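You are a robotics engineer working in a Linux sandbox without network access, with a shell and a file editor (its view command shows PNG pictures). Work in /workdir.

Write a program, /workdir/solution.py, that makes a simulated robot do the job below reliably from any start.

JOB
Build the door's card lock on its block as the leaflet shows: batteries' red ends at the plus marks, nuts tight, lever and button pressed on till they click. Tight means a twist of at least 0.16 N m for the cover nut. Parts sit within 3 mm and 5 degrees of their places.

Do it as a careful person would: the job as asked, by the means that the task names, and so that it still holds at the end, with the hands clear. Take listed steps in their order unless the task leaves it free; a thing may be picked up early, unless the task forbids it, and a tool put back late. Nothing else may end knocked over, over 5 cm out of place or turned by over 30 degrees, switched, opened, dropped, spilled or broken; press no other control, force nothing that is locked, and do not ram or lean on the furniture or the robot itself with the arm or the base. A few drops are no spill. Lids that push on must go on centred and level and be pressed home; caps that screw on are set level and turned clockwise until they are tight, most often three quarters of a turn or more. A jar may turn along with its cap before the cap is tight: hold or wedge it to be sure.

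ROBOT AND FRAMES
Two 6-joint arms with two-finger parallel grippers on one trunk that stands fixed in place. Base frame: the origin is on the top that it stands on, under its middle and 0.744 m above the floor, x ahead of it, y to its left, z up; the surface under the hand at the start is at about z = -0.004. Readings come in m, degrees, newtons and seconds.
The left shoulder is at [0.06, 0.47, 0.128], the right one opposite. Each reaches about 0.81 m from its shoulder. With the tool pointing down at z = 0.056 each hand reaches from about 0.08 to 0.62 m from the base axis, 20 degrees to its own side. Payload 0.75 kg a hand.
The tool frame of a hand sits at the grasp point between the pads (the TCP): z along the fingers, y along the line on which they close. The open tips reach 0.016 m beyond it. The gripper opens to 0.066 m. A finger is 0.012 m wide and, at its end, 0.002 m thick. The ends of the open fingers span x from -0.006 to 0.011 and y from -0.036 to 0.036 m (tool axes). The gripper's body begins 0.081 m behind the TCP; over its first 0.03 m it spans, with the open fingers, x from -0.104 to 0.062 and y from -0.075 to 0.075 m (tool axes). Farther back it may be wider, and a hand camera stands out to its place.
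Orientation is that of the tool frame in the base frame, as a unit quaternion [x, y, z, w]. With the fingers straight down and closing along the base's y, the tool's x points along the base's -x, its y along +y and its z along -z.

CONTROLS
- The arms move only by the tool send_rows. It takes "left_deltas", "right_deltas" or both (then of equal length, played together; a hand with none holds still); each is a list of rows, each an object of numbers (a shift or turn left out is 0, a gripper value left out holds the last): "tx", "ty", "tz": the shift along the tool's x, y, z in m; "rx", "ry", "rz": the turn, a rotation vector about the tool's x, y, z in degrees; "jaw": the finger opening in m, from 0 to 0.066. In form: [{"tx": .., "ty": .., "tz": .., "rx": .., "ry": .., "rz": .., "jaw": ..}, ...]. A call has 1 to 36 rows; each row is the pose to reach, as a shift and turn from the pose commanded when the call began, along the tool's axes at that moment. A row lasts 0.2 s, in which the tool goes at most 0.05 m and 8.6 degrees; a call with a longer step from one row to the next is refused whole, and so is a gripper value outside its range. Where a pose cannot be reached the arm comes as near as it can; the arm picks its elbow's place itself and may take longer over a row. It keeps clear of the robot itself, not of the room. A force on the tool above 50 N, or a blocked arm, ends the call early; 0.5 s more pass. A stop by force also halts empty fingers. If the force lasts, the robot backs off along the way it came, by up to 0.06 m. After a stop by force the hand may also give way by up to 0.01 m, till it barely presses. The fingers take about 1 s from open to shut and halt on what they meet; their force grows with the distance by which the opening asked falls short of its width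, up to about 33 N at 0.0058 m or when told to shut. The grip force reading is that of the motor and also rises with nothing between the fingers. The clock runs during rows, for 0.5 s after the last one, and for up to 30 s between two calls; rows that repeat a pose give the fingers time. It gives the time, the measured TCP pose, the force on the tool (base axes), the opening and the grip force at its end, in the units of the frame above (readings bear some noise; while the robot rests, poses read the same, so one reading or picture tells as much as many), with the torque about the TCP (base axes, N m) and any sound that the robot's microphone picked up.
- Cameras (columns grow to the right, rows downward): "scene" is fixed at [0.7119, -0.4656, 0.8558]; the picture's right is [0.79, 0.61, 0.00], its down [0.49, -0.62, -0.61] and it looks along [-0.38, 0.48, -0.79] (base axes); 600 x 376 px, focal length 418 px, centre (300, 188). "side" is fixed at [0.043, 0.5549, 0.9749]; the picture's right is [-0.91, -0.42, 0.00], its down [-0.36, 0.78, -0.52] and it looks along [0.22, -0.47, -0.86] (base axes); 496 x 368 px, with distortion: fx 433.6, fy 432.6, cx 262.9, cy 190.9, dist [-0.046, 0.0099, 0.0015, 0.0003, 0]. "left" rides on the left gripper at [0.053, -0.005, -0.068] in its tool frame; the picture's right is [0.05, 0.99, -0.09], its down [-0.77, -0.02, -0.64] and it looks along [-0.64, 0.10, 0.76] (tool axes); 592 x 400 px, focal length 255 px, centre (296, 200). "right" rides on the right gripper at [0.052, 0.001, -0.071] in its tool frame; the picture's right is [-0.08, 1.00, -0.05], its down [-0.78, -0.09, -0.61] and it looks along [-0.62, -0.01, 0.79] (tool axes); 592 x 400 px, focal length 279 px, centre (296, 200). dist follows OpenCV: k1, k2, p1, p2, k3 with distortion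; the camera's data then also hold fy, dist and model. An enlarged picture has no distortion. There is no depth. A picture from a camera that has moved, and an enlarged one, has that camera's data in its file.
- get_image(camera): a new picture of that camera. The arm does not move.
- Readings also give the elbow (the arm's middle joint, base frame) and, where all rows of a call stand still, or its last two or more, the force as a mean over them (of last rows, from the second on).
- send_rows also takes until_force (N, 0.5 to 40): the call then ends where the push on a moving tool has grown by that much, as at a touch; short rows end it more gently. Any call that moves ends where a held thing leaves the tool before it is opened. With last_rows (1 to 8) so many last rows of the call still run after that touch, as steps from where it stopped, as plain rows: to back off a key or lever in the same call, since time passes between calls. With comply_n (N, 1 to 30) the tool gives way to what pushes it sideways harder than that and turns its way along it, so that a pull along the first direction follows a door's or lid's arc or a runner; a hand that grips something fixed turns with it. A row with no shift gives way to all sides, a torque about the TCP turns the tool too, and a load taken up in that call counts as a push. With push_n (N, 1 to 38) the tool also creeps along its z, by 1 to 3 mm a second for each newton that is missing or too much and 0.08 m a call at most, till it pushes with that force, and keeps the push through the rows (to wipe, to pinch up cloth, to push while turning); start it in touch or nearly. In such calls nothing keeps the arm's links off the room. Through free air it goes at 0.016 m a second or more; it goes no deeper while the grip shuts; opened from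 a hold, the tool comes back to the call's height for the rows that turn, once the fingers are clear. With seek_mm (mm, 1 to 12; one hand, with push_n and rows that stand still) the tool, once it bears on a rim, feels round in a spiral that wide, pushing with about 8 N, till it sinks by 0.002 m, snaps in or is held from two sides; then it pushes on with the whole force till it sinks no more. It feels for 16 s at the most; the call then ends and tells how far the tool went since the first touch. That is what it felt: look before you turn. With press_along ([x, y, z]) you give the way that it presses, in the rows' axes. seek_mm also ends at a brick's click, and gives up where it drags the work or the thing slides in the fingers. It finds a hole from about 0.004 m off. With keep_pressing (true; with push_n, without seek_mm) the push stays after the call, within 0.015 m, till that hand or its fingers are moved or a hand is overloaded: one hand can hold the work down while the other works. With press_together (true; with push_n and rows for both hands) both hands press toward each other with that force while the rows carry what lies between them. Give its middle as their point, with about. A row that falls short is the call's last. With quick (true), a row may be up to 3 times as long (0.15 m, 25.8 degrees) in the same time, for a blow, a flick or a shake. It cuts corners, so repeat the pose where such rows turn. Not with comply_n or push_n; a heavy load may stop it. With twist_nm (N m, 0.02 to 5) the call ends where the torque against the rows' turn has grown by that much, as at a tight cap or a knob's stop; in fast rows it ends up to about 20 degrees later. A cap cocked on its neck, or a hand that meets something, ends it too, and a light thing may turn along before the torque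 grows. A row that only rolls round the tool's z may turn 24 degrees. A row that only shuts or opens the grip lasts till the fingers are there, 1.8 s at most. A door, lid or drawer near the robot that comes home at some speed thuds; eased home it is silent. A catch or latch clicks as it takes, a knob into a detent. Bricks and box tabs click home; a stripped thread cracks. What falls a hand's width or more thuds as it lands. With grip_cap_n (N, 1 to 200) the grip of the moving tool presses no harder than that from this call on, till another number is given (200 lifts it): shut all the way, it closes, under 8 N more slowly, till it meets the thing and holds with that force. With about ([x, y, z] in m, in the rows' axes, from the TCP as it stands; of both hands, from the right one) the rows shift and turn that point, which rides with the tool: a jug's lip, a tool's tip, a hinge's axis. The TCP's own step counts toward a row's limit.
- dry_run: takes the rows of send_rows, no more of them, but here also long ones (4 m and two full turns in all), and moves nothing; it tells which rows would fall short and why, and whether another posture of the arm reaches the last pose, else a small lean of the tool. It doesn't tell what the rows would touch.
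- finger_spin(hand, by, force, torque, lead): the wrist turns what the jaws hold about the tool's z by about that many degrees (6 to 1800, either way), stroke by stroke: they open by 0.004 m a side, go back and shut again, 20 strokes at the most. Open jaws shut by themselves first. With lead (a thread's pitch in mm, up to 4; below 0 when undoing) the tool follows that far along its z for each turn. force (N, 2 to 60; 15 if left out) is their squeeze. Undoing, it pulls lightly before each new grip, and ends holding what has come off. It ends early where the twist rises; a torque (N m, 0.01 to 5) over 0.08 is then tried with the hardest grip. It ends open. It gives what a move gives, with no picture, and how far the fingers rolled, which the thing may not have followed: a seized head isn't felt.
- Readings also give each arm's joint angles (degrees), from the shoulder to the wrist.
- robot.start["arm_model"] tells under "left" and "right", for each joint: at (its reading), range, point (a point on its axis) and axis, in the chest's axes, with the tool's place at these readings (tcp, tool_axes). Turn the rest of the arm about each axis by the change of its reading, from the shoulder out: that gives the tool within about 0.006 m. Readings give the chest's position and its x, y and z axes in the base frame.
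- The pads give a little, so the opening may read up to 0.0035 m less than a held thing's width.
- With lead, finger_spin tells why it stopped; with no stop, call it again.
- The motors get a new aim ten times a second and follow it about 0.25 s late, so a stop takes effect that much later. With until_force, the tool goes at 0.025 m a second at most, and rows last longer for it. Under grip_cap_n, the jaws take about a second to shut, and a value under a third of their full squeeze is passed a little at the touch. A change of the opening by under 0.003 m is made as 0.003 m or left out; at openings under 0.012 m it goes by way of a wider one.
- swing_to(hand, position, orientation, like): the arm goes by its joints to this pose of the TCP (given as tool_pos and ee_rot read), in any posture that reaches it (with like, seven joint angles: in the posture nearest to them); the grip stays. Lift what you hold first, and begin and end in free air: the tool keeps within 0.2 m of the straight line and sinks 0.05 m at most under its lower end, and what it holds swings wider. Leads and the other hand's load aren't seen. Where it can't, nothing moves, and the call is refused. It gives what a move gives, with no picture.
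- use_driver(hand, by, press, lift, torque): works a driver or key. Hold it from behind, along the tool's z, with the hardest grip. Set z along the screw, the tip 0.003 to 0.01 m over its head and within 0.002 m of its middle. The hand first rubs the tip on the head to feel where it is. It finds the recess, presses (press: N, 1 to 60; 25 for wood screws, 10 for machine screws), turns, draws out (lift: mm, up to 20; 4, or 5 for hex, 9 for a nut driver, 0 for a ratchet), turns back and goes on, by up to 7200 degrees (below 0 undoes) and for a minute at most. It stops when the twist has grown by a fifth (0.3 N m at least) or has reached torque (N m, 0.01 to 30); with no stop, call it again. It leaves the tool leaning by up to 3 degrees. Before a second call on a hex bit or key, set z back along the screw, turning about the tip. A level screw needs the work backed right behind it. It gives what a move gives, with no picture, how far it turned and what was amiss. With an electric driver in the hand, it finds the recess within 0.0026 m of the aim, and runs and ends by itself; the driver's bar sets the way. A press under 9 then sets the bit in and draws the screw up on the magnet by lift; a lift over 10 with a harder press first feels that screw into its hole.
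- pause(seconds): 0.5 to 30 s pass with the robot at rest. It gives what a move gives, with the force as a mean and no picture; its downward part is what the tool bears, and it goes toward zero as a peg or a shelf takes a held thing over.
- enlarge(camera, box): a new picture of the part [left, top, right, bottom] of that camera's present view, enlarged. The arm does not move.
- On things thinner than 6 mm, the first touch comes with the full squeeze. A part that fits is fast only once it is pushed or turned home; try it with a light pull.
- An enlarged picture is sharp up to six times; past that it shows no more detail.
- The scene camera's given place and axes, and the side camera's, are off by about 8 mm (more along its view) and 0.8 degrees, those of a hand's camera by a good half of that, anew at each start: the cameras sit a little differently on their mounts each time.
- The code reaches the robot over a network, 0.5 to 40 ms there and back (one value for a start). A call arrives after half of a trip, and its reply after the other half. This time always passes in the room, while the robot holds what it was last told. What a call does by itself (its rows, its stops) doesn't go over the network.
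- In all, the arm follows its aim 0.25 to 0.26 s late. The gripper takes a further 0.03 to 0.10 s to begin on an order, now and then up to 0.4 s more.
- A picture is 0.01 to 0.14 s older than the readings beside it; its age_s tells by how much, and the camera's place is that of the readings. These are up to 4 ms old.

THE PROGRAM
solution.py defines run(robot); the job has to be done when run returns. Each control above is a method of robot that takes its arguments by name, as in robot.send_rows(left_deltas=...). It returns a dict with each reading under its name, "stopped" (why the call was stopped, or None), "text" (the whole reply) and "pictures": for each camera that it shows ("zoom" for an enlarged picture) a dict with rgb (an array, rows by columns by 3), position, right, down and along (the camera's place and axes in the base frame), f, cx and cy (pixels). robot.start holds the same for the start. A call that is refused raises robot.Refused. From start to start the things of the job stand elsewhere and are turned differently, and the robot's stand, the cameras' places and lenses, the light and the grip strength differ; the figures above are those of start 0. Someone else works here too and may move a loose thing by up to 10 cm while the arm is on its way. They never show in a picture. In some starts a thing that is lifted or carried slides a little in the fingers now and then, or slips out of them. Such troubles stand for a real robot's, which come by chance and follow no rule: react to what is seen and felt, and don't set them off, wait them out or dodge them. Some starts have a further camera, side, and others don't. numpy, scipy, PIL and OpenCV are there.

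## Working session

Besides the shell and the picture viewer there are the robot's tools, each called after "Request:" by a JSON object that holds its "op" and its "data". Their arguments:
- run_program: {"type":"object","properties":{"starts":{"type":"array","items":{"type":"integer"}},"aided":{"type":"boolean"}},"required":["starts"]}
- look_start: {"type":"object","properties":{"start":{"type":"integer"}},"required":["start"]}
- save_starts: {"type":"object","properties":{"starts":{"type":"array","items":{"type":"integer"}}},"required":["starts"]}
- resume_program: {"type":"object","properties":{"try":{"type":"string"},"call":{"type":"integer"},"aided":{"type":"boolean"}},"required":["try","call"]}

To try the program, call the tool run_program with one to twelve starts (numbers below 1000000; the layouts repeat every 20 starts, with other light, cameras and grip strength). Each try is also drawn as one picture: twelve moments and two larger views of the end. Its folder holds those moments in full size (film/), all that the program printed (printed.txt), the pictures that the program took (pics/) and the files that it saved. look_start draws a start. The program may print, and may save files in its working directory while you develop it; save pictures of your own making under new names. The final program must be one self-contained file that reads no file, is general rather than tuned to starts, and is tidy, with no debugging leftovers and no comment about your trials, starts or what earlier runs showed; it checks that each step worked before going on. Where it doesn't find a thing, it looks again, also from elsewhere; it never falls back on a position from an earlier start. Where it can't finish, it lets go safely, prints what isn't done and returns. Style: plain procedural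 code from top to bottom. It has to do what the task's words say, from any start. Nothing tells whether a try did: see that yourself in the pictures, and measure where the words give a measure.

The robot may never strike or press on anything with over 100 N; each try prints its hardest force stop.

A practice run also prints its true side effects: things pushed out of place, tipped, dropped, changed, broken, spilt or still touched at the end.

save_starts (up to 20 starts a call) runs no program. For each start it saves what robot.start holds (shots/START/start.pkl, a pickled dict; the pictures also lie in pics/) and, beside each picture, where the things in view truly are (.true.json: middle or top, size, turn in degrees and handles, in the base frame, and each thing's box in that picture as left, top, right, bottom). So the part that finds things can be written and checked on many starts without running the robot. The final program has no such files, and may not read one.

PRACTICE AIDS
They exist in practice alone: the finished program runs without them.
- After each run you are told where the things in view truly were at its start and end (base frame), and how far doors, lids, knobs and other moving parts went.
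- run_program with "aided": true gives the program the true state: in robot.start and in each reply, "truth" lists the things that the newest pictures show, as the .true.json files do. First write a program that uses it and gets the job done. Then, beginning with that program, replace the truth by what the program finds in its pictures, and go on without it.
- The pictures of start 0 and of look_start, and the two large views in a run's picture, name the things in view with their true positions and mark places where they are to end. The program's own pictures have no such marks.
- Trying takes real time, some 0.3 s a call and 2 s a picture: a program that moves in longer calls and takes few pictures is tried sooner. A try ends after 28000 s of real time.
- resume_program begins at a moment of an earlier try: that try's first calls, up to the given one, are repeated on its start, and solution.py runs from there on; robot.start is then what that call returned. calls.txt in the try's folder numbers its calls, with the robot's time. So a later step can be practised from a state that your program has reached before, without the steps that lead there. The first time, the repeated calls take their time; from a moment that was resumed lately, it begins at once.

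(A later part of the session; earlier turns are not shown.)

```bash
cd /workdir && cat src/e_arm.py src/g_plan.py
```

```text
# ---------------------------------------------------------------- the arms

UPPER_ARM, FOREARM, HAND_LENGTH, ELBOW_SET = np.hypot(0.06, 0.3), 0.3, 0.1997, np.degrees(np.arctan2(0.06, 0.3))
JOINT_LOW, JOINT_HIGH = np.array([-170, -100, 8, -170, 8, -171]), np.array([170, 67, 174, 170, 122, 171])
LEAST_REVERSAL = np.array([0.04, 0.15, 0.15, 0.12, 0.12, 0.2])
JOINT_STIFFNESS = np.array([3.4, 3.5, 3.5, 1.4, 2.0, 1.0])  # N m per degree
DOWN = turn(EY, 180)
OPEN, FULL_GRIP, LIGHT_GRIP = 0.066, 200, 12


class Trouble(Exception):
    """A step went wrong in a way that calls for a fresh look and another attempt."""


def spin(axis, degrees):
    c, s = np.cos(np.radians(degrees)), np.sin(np.radians(degrees))
    return np.array([[c, -s, 0], [s, c, 0], [0, 0, 1]] if axis == 'z' else [[c, 0, s], [0, 1, 0], [-s, 0, c]])


def forward(arm, q):
    """The tool's pose that the robot reckons from six joint angles."""
    waist = spin('z', arm['sense'] * q[0])
    forearm = waist @ spin('y', q[1] + q[2])
    tool = forearm @ spin('z', arm['sense'] * q[3]) @ spin('y', q[4]) @ spin('z', arm['sense'] * q[5])
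    upper = waist @ spin('y', q[1] + ELBOW_SET)
    return frame(tool, arm['shoulder'] + upper[:, 2] * UPPER_ARM + forearm[:, 2] * FOREARM + tool[:, 2] * HAND_LENGTH)


def backward(arm, T):
    """The joint angles for a reckoned pose, elbow up; beyond reach, those of the stretched arm."""
    wrist = T[:3, 3] - T[:3, 2] * HAND_LENGTH - arm['shoulder']
    far, waist = np.linalg.norm(wrist), heading(wrist)
    line_of_sight = np.degrees(np.arccos(wrist[2] / far))
    upper, lower = (np.degrees(np.arccos(np.clip((a * a + far * far - b * b) / (2 * a * far), -1, 1)))
                    for a, b in ((UPPER_ARM, FOREARM), (FOREARM, UPPER_ARM)))
    rest = (spin('z', waist) @ spin('y', line_of_sight + lower)).T @ T[:3, :3]
    return np.array([arm['sense'] * waist, line_of_sight - upper - ELBOW_SET, upper + lower + ELBOW_SET,
                     arm['sense'] * heading(rest[:2, 2]), np.degrees(np.arccos(np.clip(rest[2, 2], -1, 1))),
                     arm['sense'] * heading((-rest[2, 0], rest[2, 1]))])


def tool_at(arm, q=None):
    """Where the tool truly is at these joint readings (by default the present ones)."""
    return arm['trim'] @ shift(arm['base']) @ forward(arm, (arm['q'] if q is None else q) + arm['offsets'])


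def joints_for(arm, T):
    return backward(arm, shift(-arm['base']) @ inverse(arm['trim']) @ T) - arm['offsets']


def joint_room(q):
    """How many degrees the joints are from their limits; a nearly stretched elbow counts as one."""
    return min((q - JOINT_LOW).min(), (JOINT_HIGH - q).min(), q[2] - 32)


def give(arm, q, force):
    """By how many degrees each joint gives way to a downward force on the tool."""
    heights = np.array([forward(arm, q + 0.1 * step)[2, 3] for step in np.eye(6)])
    return -force * (heights - forward(arm, q)[2, 3]) / np.radians(0.1) / JOINT_STIFFNESS


def softness(arm, q):
    """By how many degrees each joint sags under the arm and its load, and by how many its friction holds it back."""
    forearm = np.sin(np.radians(q[1] + q[2]))
    tool = forward(arm, q * (0, 1, 1, 1, 1, 1))[0, 2]
    elbow_load = FOREARM * forearm + 0.08 * tool
    shoulder_load = elbow_load + 1.3 * UPPER_ARM * np.sin(np.radians(q[1] + ELBOW_SET))
    sag = np.array([0, 2.1 * shoulder_load, 1.4 * elbow_load, 0, 0, 0]) + (give(arm, q, arm['load']) if arm['load'] else 0)
    return sag, np.array([0.12, 0.1 + 0.55 * abs(sag[1]), 0.42, 0.15, 0.25, 0.15])


def new_arm(robot, name):
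    start, picture = robot.start, robot.start['pictures'][name]
    side = 1 if name == 'left' else -1
    arm = {'robot': robot, 'name': name, 'side': side, 'sense': -side, 'shoulder': np.array([0.06, 0.47 * side, 0.128]),
           'offsets': np.zeros(6), 'base': np.zeros(3), 'trim': np.eye(4), 'held': None, 'load': 0, 'clicked': False, 'parked': False, 'jaw': OPEN,
           'lens': {key: picture[key] for key in ('f', 'cx', 'cy')}, 'size': np.array(picture['rgb'].shape[1::-1]),
           'lag': np.zeros((6, 2)), 'doubt': np.tile(np.diag([0.3, 0.1]) ** 2, (6, 1, 1)), 'way': np.zeros(6), 'barred': {}}
    read(arm, start)
    axes = Rotation.from_matrix(np.column_stack([picture['right'], picture['down'], picture['along']])).as_matrix()
    arm['mount'] = inverse(forward(arm, arm['q'])) @ frame(axes, picture['position'])
    lose_track(arm)
    return arm


def read(arm, reply):
    name = arm['name']
    rough = forward(arm, np.delete(reply[name + '_joint angles'], 2))
    arm['q'] = backward(arm, frame(rough[:3, :3], reply[name + '_tool_pos']))
    arm['opening'], arm['force'], arm['torque'] = reply[name + '_opening'], np.array(reply[name + '_force']), reply[name + '_wrist_torque']
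    for sound in re.findall('snap|click|pop', ' '.join(re.findall('heard:.*', reply['text']))):
        arm['clicked'] = sound != 'pop'
    return reply


def aim_for(arm, q, way):
    """The command that brings the joints to q when they come to it in these directions."""
    sag, friction = softness(arm, q)
    return q - sag - arm['lag'][:, 0] + way * (friction + arm['lag'][:, 1])


def lose_track(arm):
    """After the robot has changed its own command, reckons that command from the readings."""
    arm['command'] = aim_for(arm, arm['q'], arm['way'])
    arm['lost'] = True


def regain_track(arm):
    """In free air, gives the robot its command afresh, so that rows count from a known pose again."""
    arm['way'] = np.zeros(6)
    arm['command'] = aim_for(arm, arm['q'], arm['way'])
    pose = forward(arm, arm['command'])
    try:
        read(arm, arm['robot'].swing_to(hand=arm['name'], position=pose[:3, 3].tolist(), like=np.insert(arm['q'], 2, 0).tolist(),
                                        orientation=Rotation.from_matrix(pose[:3, :3]).as_quat().tolist()))
        arm['lost'] = False
    except arm['robot'].Refused:
        arm['doubt'][:, 0, 0] += 0.3 ** 2


def learn_lag(arm, travel):
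    """Updates each moved joint's sag and friction from where it came to rest (a small Kalman filter)."""
    surprise = aim_for(arm, arm['q'], arm['way']) - arm['command']
    for j in np.flatnonzero(travel > 0):
        doubt, seen = arm['doubt'][j], np.array([1, -arm['way'][j]])
        doubt += np.diag([0.03, 0.01]) ** 2 * (1 + min(np.linalg.norm(travel), 60) / 3)
        gain = doubt @ seen / (seen @ doubt @ seen + 0.06 ** 2)
        arm['lag'][j] += gain * surprise[j]
        doubt -= np.outer(gain, seen @ doubt)


def rows_between(start, poses):
    """Rows, as send_rows takes them, from a commanded pose to further ones."""
    steps = [gap(np.eye(4), inverse(start) @ T) for T in poses]
    return [dict(zip(('tx', 'ty', 'tz', 'rx', 'ry', 'rz'), map(float, np.r_[s[:3], np.degrees(s[3:])]))) for s in steps]


def ask(arm, control, **options):
    try:
        return getattr(arm['robot'], control)(**options)
    except arm['robot'].Refused as refusal:
        raise Trouble(f'the robot refused a call ({refusal})')


def send(arm, rows, **options):
    """Sends rows.  One that falls short counts as a stop."""
    reply = read(arm, ask(arm, 'send_rows', **{arm['name'] + '_deltas': rows}, **options))
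    return dict(reply, stopped=reply['stopped'] or 'out of reach') if 'out of reach' in reply['text'] else reply


def drive(arm, aims, **options):
    """Sends joint commands, a row each.  Gives the last reply."""
    for first in range(0, len(aims), 36):
        some = aims[first:first + 36]
        rows = rows_between(forward(arm, arm['command']), [forward(arm, aim) for aim in some])
        reply = send(arm, [dict(row, jaw=arm['jaw']) for row in rows], **options)
        arm['command'] = some[-1]
        if reply['stopped']:
            lose_track(arm)
            if arm['held'] and 'left the tool' in reply['stopped']:
                raise Trouble(f"the {arm['held']['item']['kind']} slipped out of the fingers")
            break
    return reply


def ramp(start, end, pace=0.7):
    return list(np.linspace(start, end, 2 + int(np.abs(end - start).max() / pace))[1:])


def follow(arm, path, free=True, **options):
    """Takes the joints through a list of readings, a row each, making up for their sag and friction.

    free says that nothing is touched on the way."""
    q, command, aims = arm['q'], arm['command'], []
    travel = np.abs(np.array(path) - q).max(0)
    stirred = travel > np.where((path[-1] - q) * arm['way'] < 0, LEAST_REVERSAL, 0.04)
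    for goal in path:
        arm['way'] = np.where(stirred & (np.abs(goal - q) > 1e-3), np.sign(goal - q), arm['way'])
        aims = aims or ramp(command, np.where(stirred, aim_for(arm, q, arm['way']), command))
        aims.append(np.where(stirred, aim_for(arm, goal, arm['way']), command))
        q = goal
    reply = drive(arm, aims + aims[-1:], **options)
    if free and not reply['stopped']:
        learn_lag(arm, travel * stirred)
    return reply


def press(arm, goal, force):
    """Aims for a pose, and so far beyond it with each joint that the tool bears straight down with about this force."""
    q = joints_for(arm, goal)
    beyond = give(arm, q, force)
    arm['way'] = np.sign(np.round(q + beyond - arm['q'], 1))
    aim = aim_for(arm, q, arm['way']) + beyond
    return drive(arm, ramp(arm['command'], aim, 0.5) + [aim] * 2)


def relax(arm):
    """Takes all push off the tool, leaving it where it is."""
    arm['way'] = np.zeros(6)
    return drive(arm, ramp(arm['command'], aim_for(arm, arm['q'], arm['way']), 1.0))


def eased(count):
    """Shares of a way, one for each row, that start and end gently."""
    steps = np.minimum(np.minimum(np.arange(count) + 1, 0.6 * np.arange(count, 0, -1)), 2)
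    return np.cumsum(steps) / steps.sum()


def straight(arm, goal, pace=0.012):
    """Joint readings along the straight line to a pose, at about pace metres a row."""
    start = tool_at(arm)
    step = gap(start, goal)
    count = int(max(np.linalg.norm(step[:3]) / pace, np.degrees(np.linalg.norm(step[3:])) / 4) * 1.2) + 2
    path = [joints_for(arm, nudge(start, step * share)) for share in eased(count)]
    if min(map(joint_room, path)) < min(joint_room(arm['q']), 0) - 3 or np.abs(np.diff([arm['q'], *path], axis=0)).max() > 25:
        raise Trouble('a pose is out of reach')
    return path


def sweep(arm, start, goal):
    """Joint readings evenly from one posture to another."""
    poses = [forward(arm, start + (goal - start) * share) for share in np.linspace(0, 1, 7)]
    steps = np.array([gap(a, b) for a, b in zip(poses, poses[1:])])
    rows = 6 * max(np.linalg.norm(steps[:, :3], axis=1).max() / 0.03, np.degrees(np.linalg.norm(steps[:, 3:], axis=1).max()) / 6.5)
    return [start + (goal - start) * share for share in eased(int(rows) + 3)]


def glide(arm, goal, pace=0.012, free=True):
    return follow(arm, straight(arm, goal, pace), free)


def settle(arm, goal, within, pace=0.008):
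    """Glides to a pose through free air, and again while the tool is farther from it than within (m)."""
    for _ in range(4):
        if glide(arm, goal, pace)['stopped'] or arm['force'][2] > 20:
            raise Trouble('the hand met something')
        if np.linalg.norm(gap(tool_at(arm), goal)[:3] * (1, 1, 0.7)) < within:
            return


def set_jaw(arm, opening, force=FULL_GRIP):
    arm['jaw'] = float(np.clip(opening, 0, OPEN))
    return send(arm, [{'jaw': arm['jaw']}] * 2, grip_cap_n=force)


def roll(arm, by):
    """Turns the wrist alone, clockwise as seen from behind."""
    reply = send(arm, [{'rz': float(a)} for a in ramp(0, by, 22)])
    arm['command'] = arm['command'] + (0, 0, 0, 0, 0, arm['sense'] * by)
    arm['way'][5] = arm['sense'] * np.sign(by)
    if reply['stopped']:
        lose_track(arm)


def twist_on(arm, count):
    """The twist against a clockwise roll (N m), as a mean of the last reading and so many more."""
    torques = [arm['torque']] + [send(arm, [{'rz': 0}])[arm['name'] + '_wrist_torque'] for _ in range(count)]
    return -np.mean(torques, axis=0) @ forward(arm, arm['q'])[:3, 2]

# ---------------------------------------------------------------- choosing holds and ways

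FINGER_TIP, PAD_MIDDLE, PAD_HALF = 16 * MM, 3 * MM, 6 * MM
PICK_RISE, APPROACH_GAP, RELEASE_GAP = 48 * MM, 13 * MM, 5 * MM
TILTS = tuple(range(-56, 57, 8))


def body_of(item):
    return PARTS[item['kind']]['body']


def middle_of(kind, pose):
    return carry(pose, np.array(PARTS[kind]['middle']) * MM)


def hand_of(opening):
    return hand_bulk(round(min(opening, OPEN) / MM))


def obstacles(work, skip=()):
    """The shapes and poses of all that stands on the table, but for the items to skip."""
    fixed = [(body, work['board']) for body in (BOARD, TABLE, FIXTURES, LEAFLET)] + [(BLOCK, work['block']), (ROBOT_FEET, np.eye(4))]
    loose = [item for item in work['items'] if item['pose'] is not None and not any(item is other for other in skip)]
    return fixed + [(body_of(item), item['pose']) for item in loose]


def on_board(work, points):
    """How far inside the board's edge each point lies, seen from above."""
    return -outside(carry(inverse(work['board']), np.reshape(points, (-1, 3))) * (1, 1, 0), {'planes': BOARD['planes'][:, :4]})


def rested(work, kind, pose):
    """The pose raised or lowered till the part touches the board or the table."""
    points = carry(pose, PARTS[kind]['body']['points'])
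    ground = work['board'][2, 3] + np.where(on_board(work, points) > 0, BOARD_TOP, TABLE_TOP) * MM
    return shift(0, 0, (ground - points[:, 2]).max()) @ pose


def hold_pose(grip, yaw, tilt):
    """The tool's pose in the part's frame, leaning by tilt about the line on which the fingers close."""
    slant = np.radians(tilt)
    depth = max((grip['at'][2] - grip['low'] - PAD_HALF * abs(np.sin(slant))) / max(np.cos(slant), 0.5), 0 if grip['cant'] else 3 * MM)
    return shift(grip['at']) @ turn(EZ, yaw) @ turn(EX, grip['cant']) @ turn(EY, tilt) @ DOWN @ shift(-PAD_MIDDLE, 0, depth - FINGER_TIP)


def tip_height(tool):
    return carry(tool, [(PAD_MIDDLE + x, 0, FINGER_TIP) for x in (-PAD_HALF, PAD_HALF)])[:, 2].min()


def drawn_back(hold, pose, ground):
    """A hold on a tipped part at a pose, drawn back till the fingertips clear the ground."""
    return hold @ shift(0, 0, min(tip_height(pose @ hold) - ground - 0.8 * MM, 0) / max(-(pose @ hold)[2, 2], 0.5))


def lifted(tool, height):
    """The tool's pose moved up, as nearly straight as the plane between the fingers allows."""
    return shift(unit(EZ - tool[:3, 1] * tool[2, 1]) * height) @ tool


def strain(arm, tool, rise, roll=0):
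    """A cost for the arm's posture at a pose and at a rise above it; infinite if one is out of reach or leaves no room to roll."""
    cost = (angle(tool[:3, 2], -EZ) / 25) ** 2
    for pose in (tool, lifted(tool, rise)):
        q = joints_for(arm, pose)
        if min(joint_room(q), JOINT_HIGH[5] - arm['sense'] * q[5] - roll) < 2:
            return np.inf
        cost += (max(58 - q[2], 0) / 18) ** 2 + (max(20 - min((q - JOINT_LOW).min(), (JOINT_HIGH - q).min()), 0) / 18) ** 2
    return cost


def barred(arm, tool, opening):
    """Whether the robot would keep the hand from coming so near to its own shoulder.

    A dry run tells.  It goes by the opening that the fingers have, so the pose is tried farther in by what they are yet to open."""
    if joints_for(arm, tool)[2] < 128:
        return False
    if not arm['held'] and arm['opening'] > 36 * MM:
        set_jaw(arm, 30 * MM)
    inward = unit(arm['shoulder'] * (1, 1, 0) - tool[:3, 3])
    wider = np.sign(inward @ tool[:3, 1]) * max(min(opening, OPEN) - arm['opening'], 0) / 2
    q = joints_for(arm, shift(7 * MM * inward) @ tool @ shift(0, wider, 0))
    key = tuple(np.round(2 * q))
    if key not in arm['barred']:
        way = [*np.linspace(arm['command'], raised(arm, q, 0.12), 12)[1:], q]
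        rows = rows_between(forward(arm, arm['command']), [forward(arm, stop) for stop in way])
        arm['barred'][key] = f' {len(rows)} (' in ask(arm, 'dry_run', **{arm['name'] + '_deltas': rows})['text']
    return arm['barred'][key]


def squeeze(arm, tool, opening, things):
    """A cost for how little room the hand has at a pose and on its way up; infinite if it would touch."""
    hand = hand_of(opening)
    if clearance(hand, tool, things, 1 * MM) < 0.2 * MM:
        return np.inf
    room = min(clearance(hand, lifted(tool, height), things, 7 * MM) for height in (6 * MM, 20 * MM, 45 * MM, 80 * MM))
    return np.inf if room < 0.5 * MM or barred(arm, tool, opening) else (7 - room / MM) ** 2 / 8


def approach(arm, tool, width, things):
    """The cost of coming round a part of this width, and the opening for it: a narrower one where there is no room for the usual."""
    for spare, cost in ((APPROACH_GAP, 0), (APPROACH_GAP / 2, 3)):
        cost += squeeze(arm, tool, width + spare, things)
        if cost < np.inf:
            break
    return cost, min(width + spare, OPEN)


def cheapest(options):
    """The best of some options (cost, further cost, choice); the further cost is a function, called only where it can matter."""
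    best = (np.inf, None)
    for cost, further, choice in sorted(options, key=lambda option: option[0]):
        if cost >= best[0]:
            break
        best = min(best, (cost + further(), choice), key=lambda pair: pair[0])
    return best


def seats_for(work, item, goal, hold):
    """The poses that count as the goal, with a cost for each: turned by the part's symmetry, and leaning where that may be."""
    turned = [goal['pose'] @ turn(EZ, yaw) for yaw in range(0, 360, PARTS[item['kind']]['period'] or 15)]
    leaning = [(1 + (by / 16) ** 2, rested(work, item['kind'], pose @ turn(hold[:3, 1], by))) for pose in turned for by in goal.get('leans', ())]
    return [(0, pose) for pose in turned] + leaning


def best_seat(work, arm, item, goal, hold, width):
    """The best pose in which to put down a part that is held like this, with its cost."""
    nested = [other for other in work['items'] if item['kind'] == 'battery' and other['step'] is not None]
    things = obstacles(work, [item] + nested)
    return cheapest([(cost + strain(arm, pose @ hold, goal['hover'], goal.get('roll', 0)), functools.partial(squeeze, arm, pose @ hold, width + RELEASE_GAP, things), pose)
                     for cost, pose in seats_for(work, item, goal, hold)])


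def holds_on(work, item, start):
    """The ways to take a part at a pose: a cost, a function for the cost of coming round it, a name shared by like holds, and the hold."""
    things, period, holds = obstacles(work, [item]), PARTS[item['kind']]['period'] or 15, []
    ground, tipped = carry(start, body_of(item)['points'])[:, 2].min(), start[2, 2] < 0.7
    for number, grip in enumerate(PARTS[item['kind']]['grips']):
        for yaw, tilt in itertools.product(grip['yaws'], range(-160, 161, 8) if tipped else TILTS):
            if tipped and abs((start @ turn(EZ, yaw))[2, 1]) > 0.2:
                continue
            hold = drawn_back(hold_pose(grip, yaw, tilt), start, ground) if tipped else hold_pose(grip, yaw, tilt)
            failures = sum(close_to(start @ hold, failed, 15 * MM, 20) for failed in work['failed holds'])
            for arm in work['arms'].values():
                coming = functools.cache(functools.partial(approach, arm, start @ hold, grip['width'], things))
                holds.append((strain(arm, start @ hold, PICK_RISE) + 4 * failures, coming, (tilt, yaw % period, number, arm['name']), (arm, grip, hold)))
    return holds


def best_move(work, item, holds, goal):
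    """The best of these holds for carrying a part to a goal, with its cost: the arm, the grip and the tool's pose on the part."""
    known = {}

    def further(coming, name, arm, grip, hold):
        if known.get(name) == np.inf or coming()[0] == np.inf:
            return np.inf
        if name not in known:
            known[name] = best_seat(work, arm, item, goal, hold, grip['width'])[0]
        return coming()[0] + known[name]

    return cheapest([(cost, functools.partial(further, coming, name, *move), move) for cost, coming, name, move in holds
                     if name[0] in goal.get('tilts', TILTS) and (move[1]['fits'] or 'seat' not in goal)])


def free_spots(work, item, tip=0):
    """Poses in which the part would rest on the flat, upright or tipped, clear of all else: a few between the arms and one before each."""
    kind, body = item['kind'], body_of(item)
    things = [thing for thing in obstacles(work, [item]) if thing[0] is not BOARD and thing[0] is not TABLE]
    places = sorted(((x, y) for x in np.arange(0.13, 0.36, 0.015) for y in np.arange(-0.12, 0.121, 0.03)), key=lambda p: np.hypot(p[0] - 0.24, p[1] / 2))
    spots = []
    for ahead, aside, count in ((0, 0, 3), (0.08, 0.26, 1), (0.08, -0.26, 1)):
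        for yaw in range(0, 360 if tip else PARTS[kind]['period'] or 1, 45):
            found, facing = [], turn(EZ, heading(work['block'][:3, 0]) + yaw) @ turn(EY, tip)
            for x, y in places:
                if len(found) < count and all(np.linalg.norm((x + ahead, y + aside) - carry(other, body['middle'])[:2]) > 0.05 for other in found):
                    pose = rested(work, kind, shift(x + ahead, y + aside, 0) @ facing @ shift(-body['middle']))
                    inside = on_board(work, carry(pose, body['points']))
                    if (inside.min() > 2 * MM or inside.max() < -15 * MM) and clearance(body, pose, things) > 18 * MM:
                        found.append(pose)
            spots += found
    return spots


def best_way(work, item, start, goal):
    """The best way from a pose to a goal, straight or by way of standing on a free spot: its cost, its first move and where that ends."""
    holds = holds_on(work, item, start)
    best = (*best_move(work, item, holds, goal), goal)
    if best[0] > 9:
        leans = (-24, -12, 12, 24) if start[2, 2] < 0.7 and item['kind'] != 'spindle' else ()
        onward = [(best_move(work, item, holds_on(work, item, pose), goal)[0], pose) for pose in free_spots(work, item)]
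        for later, pose in sorted(onward, key=lambda pair: pair[0]):
            if later + 4 < best[0]:
                stop = {'pose': pose, 'hover': 30 * MM, 'leans': leans}
                cost, move = best_move(work, item, holds, stop)
                best = min(best, (cost + later + 3, move, stop), key=lambda way: way[0])
    return best


def plan_move(work, item, goal):
    """The next carry that brings a part towards its goal, or None: the arm, the grip, the tool's pose on the part and where it ends.

    A tipped part that is hard to right as it lies is first laid down elsewhere."""
    best = best_way(work, item, item['pose'], goal)
    if best[0] > 22 and item['pose'][2, 2] < 0.7:
        holds = holds_on(work, item, item['pose'])
        for pose in free_spots(work, item, PARTS[item['kind']].get('tips', [0])[0]):
            stop = {'pose': pose, 'hover': 30 * MM, 'tilts': range(-160, 161, 8)}
            cost, move = best_move(work, item, holds, stop)
            if cost + 15 < best[0]:
                best = min(best, (cost + best_way(work, item, pose, goal)[0] + 3, move, stop), key=lambda way: way[0])
    return (*best[1], best[2]) if best[0] < np.inf else None


def raised(arm, q, height):
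    """A posture that holds the hand higher by about so much."""
    straight_up = joints_for(arm, shift(0, 0, height) @ tool_at(arm, q))
    if joint_room(straight_up) > 8:
        return straight_up
    back = np.degrees(height / np.linalg.norm(tool_at(arm, q)[:2, 3] - arm['shoulder'][:2]))
    return np.clip(q + (0, -back, 0, 0, back, 0), JOINT_LOW, JOINT_HIGH)


def rise(arm, height):
    """Takes the hand up, as straight as the arm allows."""
    try:
        glide(arm, lifted(tool_at(arm), height), 0.008, free=False)
    except Trouble:
        follow(arm, sweep(arm, arm['q'], raised(arm, arm['q'], height)), free=False)


def travel(work, arm, goal):
    """Takes the hand to a pose by a way that keeps it and its load clear of everything."""
    other = next(a for a in work['arms'].values() if a is not arm)
    things = obstacles(work, [arm['held']['item']] if arm['held'] else []) + [(hand_of(OPEN), tool_at(other))]
    if not arm['held'] and arm['opening'] > arm['jaw'] + 4 * MM:
        set_jaw(arm, arm['jaw'])
    bodies = [(hand_of(max(arm['opening'], arm['jaw'])), np.eye(4))]
    if arm['held']:
        bodies.append((body_of(arm['held']['item']), arm['held']['pose']))

    def room(q):
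        return min(clearance(body, tool_at(arm, q) @ place, things, 20 * MM) for body, place in bodies)

    if arm['lost'] and room(arm['q']) > 10 * MM:
        regain_track(arm)
    arm['trim'] = np.eye(4)
    start, end = arm['q'], joints_for(arm, goal)
    if joint_room(end) < 0:
        raise Trouble('a pose is out of reach')
    need, routes = min(20 * MM, 0.9 * room(start), 0.9 * room(end)), []
    rises = ((0, 0), (0, 0.06), (0.06, 0), (0.06, 0.06), (0.12, 0.06), (0.06, 0.12), (0.12, 0.12), (0.2, 0.2), (0.12, 0.01))
    for outward, (first, last) in itertools.product((0, 12), rises):
        beside = end - (outward, 0, 0, 0, 0, 0)
        stops = [start] + [raised(arm, q, height) for q, height in ((start, first), (beside, last)) if height] + [end]
        path = [q for a, b in zip(stops, stops[1:]) for q in sweep(arm, a, b)]
        routes.append((min(map(room, path)), path))
        if routes[-1][0] >= need:
            break
    least, path = max(routes, key=lambda route: route[0])
    if least < min(need, 4 * MM):
        raise Trouble('there is no clear way for the hand')
    if follow(arm, path)['stopped']:
        raise Trouble('the hand met something on its way')
    arm['parked'] = False


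def parking_pose(arm):
    return shift(0.29, 0.42 * arm['side'], 0.21) @ turn(EZ, -20 * arm['side']) @ DOWN


def park(work, arm):
    if not arm['parked']:
        travel(work, arm, parking_pose(arm))
        arm['parked'] = True


def take_turn(work, arm):
    """Gets the other arm out of this one's way."""
    park(work, next(a for a in work['arms'].values() if a is not arm))
```

```bash
cd /workdir && cat dev/hooks.py dev/x6.py dev/x4.py dev/rp.py dev/ed.py; ls runs/053_start149 | grep -E 'o05[0-6]'; grep -n -E "^ *(5[0-6][0-9])" runs/053_start149/log.txt | head -100
```

```text
import pickle, time, traceback, os
np.set_printoptions(precision=2,suppress=True,linewidth=200)
LOG=open('log.txt','w'); STATE={'n':0,'t':0,'calls':0,'truth':{},'draw':True}; MOVES=[]
def log(*a): print(f"[{STATE['calls']} {STATE['t']:.0f}s]",*a,file=LOG,flush=True)
def mmdeg(g): return np.r_[g[:3]*1000,np.degrees(g[3:])]
def drawn(pic,items,screens=(),tag=''):
    im=cv2.cvtColor(pic['rgb'],cv2.COLOR_RGB2BGR); cols=[(255,0,255),(0,255,255),(255,255,0),(0,128,255),(0,255,0)]
    for k,it in enumerate(items):
        body,pose=it[:2]; P,A,_=seen_edges(body,pose,it[2] if len(it)>2 else screens); P=carry(pose,P); at=project(pic,P)
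        for u,z in zip(at,P[:,2]):
            if z>0 and np.abs(u).max()<5000: cv2.circle(im,(int(round(u[0]*16)),int(round(u[1]*16))),12,cols[k%5],-1,cv2.LINE_AA,4)
    STATE['n']+=1; name=f"o{STATE['calls']:04d}_{tag}.jpg"; cv2.imwrite(name,np.ascontiguousarray(im[::-1,::-1]),[1,88]); return name
class Spy:
    def __init__(s,r): s.r=r; s.start=r.start; s.Refused=r.Refused
    def __getattr__(s,k):
        f=getattr(s.r,k)
        def g(**kw):
            STATE['calls']+=1; r=f(**kw); STATE['last']=r
            if r.get('truth'): STATE['truth']=r['truth']
            if 't' in r: STATE['t']=r['t']
            if k in('get_image','enlarge'): STATE['npic']=STATE.get('npic',0)+1
            if k not in('get_image','enlarge','dry_run'):
                extra=[l for l in r['text'].splitlines() if not l.startswith(('t:','left_','right_','chest','stops so','left joints','right joints'))]
                if extra or r.get('stopped') or any(o in kw for o in('seek_mm','push_n','torque')) or 'sound' in r['text'].lower() or 'heard' in r['text'].lower(): log('   reply',k,{a:b for a,b in kw.items() if 'deltas' not in a},r.get('stopped'),' | '.join(extra)[:400])
            return r
        return g
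def wrapfn(name):
    def deco(w):
        f=globals()[name]; globals()[name]=lambda *a,**k: w(f,*a,**k)
    return deco
def rel(work,pose): return mmdeg(gap(np.eye(4),inverse(work['block'])@pose))
def shares(): s=STATE['shares'] or [0]; return '%.2f/%.2f'%(s[0],max(s[1:],default=0))
@wrapfn('snap')
def _(f,*a,**k):
    STATE['pic']=f(*a,**k); STATE['fits']=[]
    if 'work' in STATE:
        with open('snaps.pkl','ab') as o: pickle.dump(dict(call=STATE['calls'],npic=STATE['npic'],arm=a[0]['name'],f=STATE['pic']['f'],centre=STATE['pic']['centre'],work=bare(STATE['work'])),o)
    return STATE['pic']
@wrapfn('fit')
def _(f,pics,body,pose,screens=(),*a,**k):
    r=f(pics,body,pose,screens,*a,**k); STATE['fit']=(body,r[0],screens); STATE['share']=r[1]; STATE.setdefault('shares',[]).append(r[1]); return r
@wrapfn('plan_move')
def _(f,work,item,goal):
    t=time.process_time(); r=f(work,item,goal)
    if r is None: log('plan',item['kind'],'NONE',item['pose'][:3,3],'tilt %.0f'%angle(item['pose'][:3,2],EZ),'cpu %.1f'%(time.process_time()-t)); return r
    arm,grip,hold,stop=r
    log('plan',item['kind'],arm['name'],'w',grip['width']*1000,'tilt %.0f'%np.degrees(np.arcsin(-hold[2,0])),'direct' if stop is goal else ('via',stop['pose'][:3,3]),'q',joints_for(arm,item['pose']@hold).round(),'cpu %.1f'%(time.process_time()-t)); return r
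@wrapfn('measure')
def _(f,work,arm,item,*a):
    p=item['pose']; r=f(work,arm,item,*a)
    log(' measure',item['kind'],bool(r),'share %.2f'%r,'moved',mmdeg(gap(p,item['pose'])),'tilt %.1f'%angle(item['pose'][:3,2],EZ),'rest %.1f'%((item['pose'][2,3]-rested(work,item['kind'],item['pose'])[2,3])*1000))
    drawn(STATE['pic'],[(body_of(item),inverse(camera_at(arm))@item['pose'])],screens_for(work,arm,item['pose'][:3,3],[item]),'m_'+item['kind']); return r
@wrapfn('measure_held')
def _(f,arm,pic):
    h=arm['held']; p=h['pose']; STATE['shares']=[]
    try: return f(arm,pic)
    finally:
        STATE['fit']=(body_of(h['item']),inverse(arm['mount'])@h['pose'],[finger_screen(arm)]); log(' held share',shares(),'open %.1f'%(arm['opening']*1000),'moved',mmdeg(gap(p,h['pose']))); STATE['fits'].append(STATE['fit']); drawn(pic,STATE['fits'],tag='h_'+h['item']['kind'])
@wrapfn('measure_lock')
def _(f,work,arm,pic,*a):
    p=tool_at(arm); STATE['shares']=[]
    try: return f(work,arm,pic,*a)
    finally:
        STATE['fit']=(STATE['fit'][0],inverse(camera_at(arm))@work['block'],STATE['fit'][2]); s=shares(); STATE['shares']=[]; log(' lock share',s,'trim',mmdeg(gap(p,tool_at(arm)))); STATE['fits'].append(STATE['fit']); drawn(pic,STATE['fits'],tag='h_'+arm['held']['item']['kind'] if arm['held'] else 'c')
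@wrapfn('glide')
def _(f,arm,goal,pace=0.012,free=True,**k):
    r=f(arm,goal,pace,free,**k); log('  glide' if free else '  feel ','err',mmdeg(gap(goal,tool_at(arm))),'F',arm['force'],'z %.1f'%(tool_at(arm)[2,3]*1000)); return r
@wrapfn('travel')
def _(f,work,arm,goal):
    t=STATE['t']; r=f(work,arm,goal); log('  travel',arm['name'],'err',mmdeg(gap(goal,tool_at(arm))),'q',arm['q'].round(),'took %.0f'%(STATE['t']-t)); return r
@wrapfn('measure_seated')
def _(f,work,arm,item,seat,d):
    sc,p=r=f(work,arm,item,seat,d)
    log('SEATED',item['kind'],'share',shares(),'score %.2f'%sc,'off',mmdeg(gap(seat,nearest_turn(item['kind'],p,seat))),arm['clicked'])
    drawn(STATE['pic'],STATE['fits']+[(body_of(item),inverse(camera_at(arm))@work['block']@p,STATE['fit'][2])],tag='c_'+item['kind']); return r
@wrapfn('do_step')
def _(f,work,step):
    n=[s is step for s in STEPS].index(True); save(work,str(n)); log('STEP',n,step['kind'],'cpu %.0f'%time.process_time())
    try: return f(work,step)
    except Trouble as e: log('TROUBLE',e,[fr.name for fr in traceback.extract_tb(e.__traceback__) if fr.name[0] not in '_<']); raise
@wrapfn('new_view')
def _(f,work,arm,pic):
    v=f(work,arm,pic); v['call']=STATE['calls']; STATE['views'].append(v); return v
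@wrapfn('find_parts')
def _(f,work,*a):
    lost=missing(work); STATE['views']=[]; t=time.process_time()
    try: return f(work,*a)
    finally:
        V=[]
        for v in STATE['views']:
            pic=v['picture']; name=f"v{v['call']:04d}_pan.jpg"; cv2.imwrite(name,pic['rgb'][...,::-1],[1,95,cv2.IMWRITE_JPEG_SAMPLING_FACTOR,cv2.IMWRITE_JPEG_SAMPLING_FACTOR_444])
            V.append(dict(file=name,tag='pan',f=pic['f'],centre=pic['centre'],arm=v['arm']['name'],q=v['arm']['q'],sightings=v['sightings']))
        pickle.dump(V,open(f"views_{STATE['calls']}.pkl",'wb')); sc={id(p):s for v in V for s,k,p in v['sightings']}
        log('FOUND',len(V),'views cpu %.0f'%(time.process_time()-t),'; '.join(i['kind']+(' NONE' if i['pose'] is None else ' %.2f %s t%.0f'%(sc.get(id(i['pose']),1),(middle_of(i['kind'],i['pose'])*1000).round().astype(int),angle(i['pose'][:3,2],EZ))) for i in lost))
def bare(work): return dict(work,arms={n:{k:v for k,v in a.items() if k not in('robot','barred')} for n,a in work['arms'].items()},views=[],calls=STATE['calls'])
def save(work,tag):
    STATE['work']=work
    pickle.dump(bare(work),open(f"state_{STATE['calls']}_{tag}.pkl",'wb'))
def restore(robot):
    import base64,zlib
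    work=pickle.loads(zlib.decompress(base64.b64decode(SAVED)))
    for a in work['arms'].values(): a['robot']=robot; a.setdefault('load',0); a.setdefault('barred',{}); a.setdefault('lost',True); a['lag']*=np.abs(a['lag']).max()<0.6
    work.setdefault('failed holds',[]); work.setdefault('holds',[])
    STATE['calls']=work.get('calls',CALL0); return work
CALL0=0
FORCES=[]
@wrapfn('drive')
def _(f,arm,aims,**k):
    r=f(arm,aims,**k); FORCES.append((arm['name'],arm['q'].copy(),arm['command'].copy(),arm['force'].copy(),np.array(r[arm['name']+'_wrist_torque']),arm['way'].copy())); return r
@wrapfn('press')
def _(f,arm,goal,force):
    r=f(arm,goal,force); log('  PRESS',force,'err',mmdeg(gap(goal,tool_at(arm))),'F',arm['force']); return r
@wrapfn('relax')
def _(f,arm):
    T=tool_at(arm); r=f(arm); log('  relax moved',mmdeg(gap(T,tool_at(arm))),'F',arm['force']); return r
@wrapfn('twist_on')
def _(f,arm,n):
    r=f(arm,n)
    if n==0: STATE.setdefault('tw',[]).append(round(r,2)); return r
    log('  twist %.3f'%r,'q6 %.1f'%arm['q'][5],tool_at(arm)[:3,3]*1000,'open %.1f'%(arm['opening']*1000),'F',arm['force']); return r
@wrapfn('reach_back')
def _(f,work,arm,item):
    log('  stroke end q6 %.0f'%arm['q'][5],'nut in tool',(inverse(tool_at(arm))@item['pose'])[:3,3]*1000,'open %.1f'%(arm['opening']*1000),'F',arm['force'],np.array(STATE.pop('tw',[]))[::2])
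    try: return f(work,arm,item)
    finally: log('  nut share %.2f'%STATE['share'],rel(work,item['pose'])[:3]); drawn(STATE['pic'],[STATE['fit']],tag='n')
@wrapfn('set_jaw')
def _(f,arm,o,*a):
    r=f(arm,o,*a)
    if 'work' in STATE: log('  jaw %.1f -> %.1f'%(o*1000,arm['opening']*1000),'tips %.1f'%((tip_height(tool_at(arm))-STATE['work']['block'][2,3])*1000),'F',arm['force'])
    return r
@wrapfn('run')
def _(f,robot):
    try: f(Spy(robot))
    except Exception: log(traceback.format_exc()); print('CRASH')
    log('END cpu %.0f'%time.process_time())
def run(robot):
    robot=Spy(robot); work=restore(robot); work.setdefault('board',work['block'])
    for i in work['items']:
        i.setdefault('measured',0); i.setdefault('last seen',None)
        if i['step']: i['step']=next(s for s in STEPS if s['kind']==i['kind'] and np.allclose(s['seat'][:2,3],i['step']['seat'][:2,3],atol=0.003))
    if globals().get('RESYNC'):
        for a in work['arms'].values(): read(a,robot.start); a['parked']=False; a['jaw']=a['opening']; regain_track(a)
    try:
        for step in STEPS[FIRST:LAST]: see_through(work,step)
    except Exception as e: log(traceback.format_exc()); print('FAILED',e)
    save(work,'end')
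exec(open('/workdir/dev/base.py').read())
from PIL import Image
def snaps(d):
    out={}
    with open(d+'/snaps.pkl','rb') as f:
        while True:
            try: s=pickle.load(f); out[s['call']]=s
            except EOFError: return out
class Stub:
    def __init__(s,arm): s.arm=arm; s.n=0
    def dry_run(s,**k):
        rows=list(k.values())[0]; r=rows[-1]; s.n+=1
        T=shift(-s.arm['shoulder']*(1,1,0))@forward(s.arm,s.arm['command'])@frame(Rotation.from_rotvec([r['rx'],r['ry'],r['rz']],degrees=True).as_matrix(),(r['tx'],r['ty'],r['tz']))
        a=np.array([[21,55,-56,145],[-8,45,-67,162],[156,-30,-99,46],[-176,-59,-95,66],[2,34,-13,153.]]); a[[0,1,4],1]-=(66-s.arm['opening']*1000)*np.array([.3,.4,.5]); W=carry(T,np.vstack([a[:,:3],a[:,:3]*(1,-1,1)])/1000)*1000
        return {'text':'row %d (x)'%len(rows) if (np.hypot(W[:,0],W[:,1])+.318*W[:,2]-np.tile(a[:,3],2)).min()<5 else 'ok'}
def set_jaw(arm,o,*a): arm['opening']=arm['jaw']=min(o,OPEN); arm['robot'].j=getattr(arm['robot'],'j',0)+1
def relink(work):
    work.setdefault('failed holds',[])
    for a in work['arms'].values(): a['robot']=Stub(a); a['barred']={}
    for i in work['items']:
        if i['step']: i['step']=next(s for s in STEPS if s['kind']==i['kind'] and np.allclose(s['seat'][:2,3],i['step']['seat'][:2,3],atol=0.003))
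    return work
def load_snap(d,call,S=None):
    """work, arm, picture; snap() is replaced so that it gives that picture"""
    import copy
    s=copy.deepcopy((S or snaps(d))[call]); files=sorted(glob.glob(d+'/pics/*.png'),key=lambda f:int(f.split('/')[-1].split('_')[0]))
    files=[f for f in files if not f.split('/')[-1].startswith('000_')]
    pic=prepare(dict(rgb=np.array(Image.open(files[s['npic']-1]).convert('RGB')),f=s['f'],cx=s['centre'][0]+.5,cy=s['centre'][1]+.5))
    globals()['snap']=lambda *a,**k: pic
    return relink(s['work']),s['work']['arms'][s['arm']],pic
def mmdeg(g): return np.r_[g[:3]*1000,np.degrees(g[3:])]
def collect(dirs,kind,tags='mhc'):
    """[pictures, pose (camera frame, after the program's own fit), screens, info]"""
    out=[]
    for d in dirs:
        S=snaps(d); calls=sorted(S)
        for f in sorted(glob.glob(d+f'/o*_[{tags}]_{kind}.jpg')):
            n=f.split('/')[-1]; call,tag=int(n[1:5]),n[6]
            if call not in S or call==calls[-1]: continue
            work,arm,pic=load_snap(d,call,S); eye=inverse(camera_at(arm))
            if tag=='h':
                try: measure_held(arm,pic)
                except Trouble: continue
                out.append([[pic],inverse(arm['mount'])@arm['held']['pose'],[finger_screen(arm)],dict(name=d[-7:]+n,arm=arm,tag=tag)])
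            else:
                c=[i for i in work['items'] if i['kind']==kind and i['pose'] is not None]
                if not c: continue
                item=min(c,key=lambda i:np.linalg.norm(i['pose'][:3,3]-tool_at(arm)[:3,3]))
                if measure(work,arm,item): out.append([[pic],eye@item['pose'],screens_for(work,arm,item['pose'][:3,3],[item]),dict(name=d[-7:]+n,arm=arm,tag=tag,work=work)])
    return out
def survey_views(d,n=0):
    """work (as after that survey), list of (arm, picture, record)"""
    f=sorted(glob.glob(d+'/views_*.pkl'),key=lambda f:int(f.split('_')[-1][:-4]))[n]; call=int(f.split('_')[-1][:-4])
    st=min(glob.glob(d+'/state_*.pkl'),key=lambda f:abs(int(f.split('_')[-2])-call)); work=relink(pickle.load(open(st,'rb'))); out=[]
    for v in pickle.load(open(f,'rb')):
        arm=dict(work['arms'][v['arm']],q=v['q'],trim=np.eye(4),opening=OPEN)
        out.append((arm,prepare(dict(rgb=cv2.imread(d+'/'+v['file'])[...,::-1],f=v['f'],cx=v['centre'][0]+.5,cy=v['centre'][1]+.5)),v))
    return work,out
def sub(f,a,b,n=1):
    f='/workdir/src/'+f.replace('.py','')+'.py' if '/' not in f else f
    s=open(f).read(); assert s.count(a)>=1,(f,a); open(f,'w').write(s.replace(a,b) if n==0 else s.replace(a,b,n))
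def put(f,name,new):
    """replace the top-level def name by new text"""
    import re
    f='/workdir/src/'+f.replace('.py','')+'.py'; s=open(f).read(); a=s.index('\ndef '+name+'(')+1
    m=re.search(r'\n\n\n(?=\S)',s[a:]); b=a+m.start() if m else len(s.rstrip('\n'))
    new=new.strip('\n')
    open(f,'w').write(s[:a]+new+s[b:] if new else s[:a-3]+s[b:])
o0501_m_battery.jpg
o0507_h_battery.jpg
o0509_h_battery.jpg
o0511_h_battery.jpg
o0518_c.jpg
o0518_c_battery.jpg
o0520_c.jpg
o0520_c_battery.jpg
o0523_m_battery.jpg
o0525_m_battery.jpg
o0531_h_battery.jpg
o0533_h_battery.jpg
o0535_h_battery.jpg
o0537_h_battery.jpg
o0540_h_battery.jpg
o0556_c.jpg
o0556_c_battery.jpg
o0559_c.jpg
```

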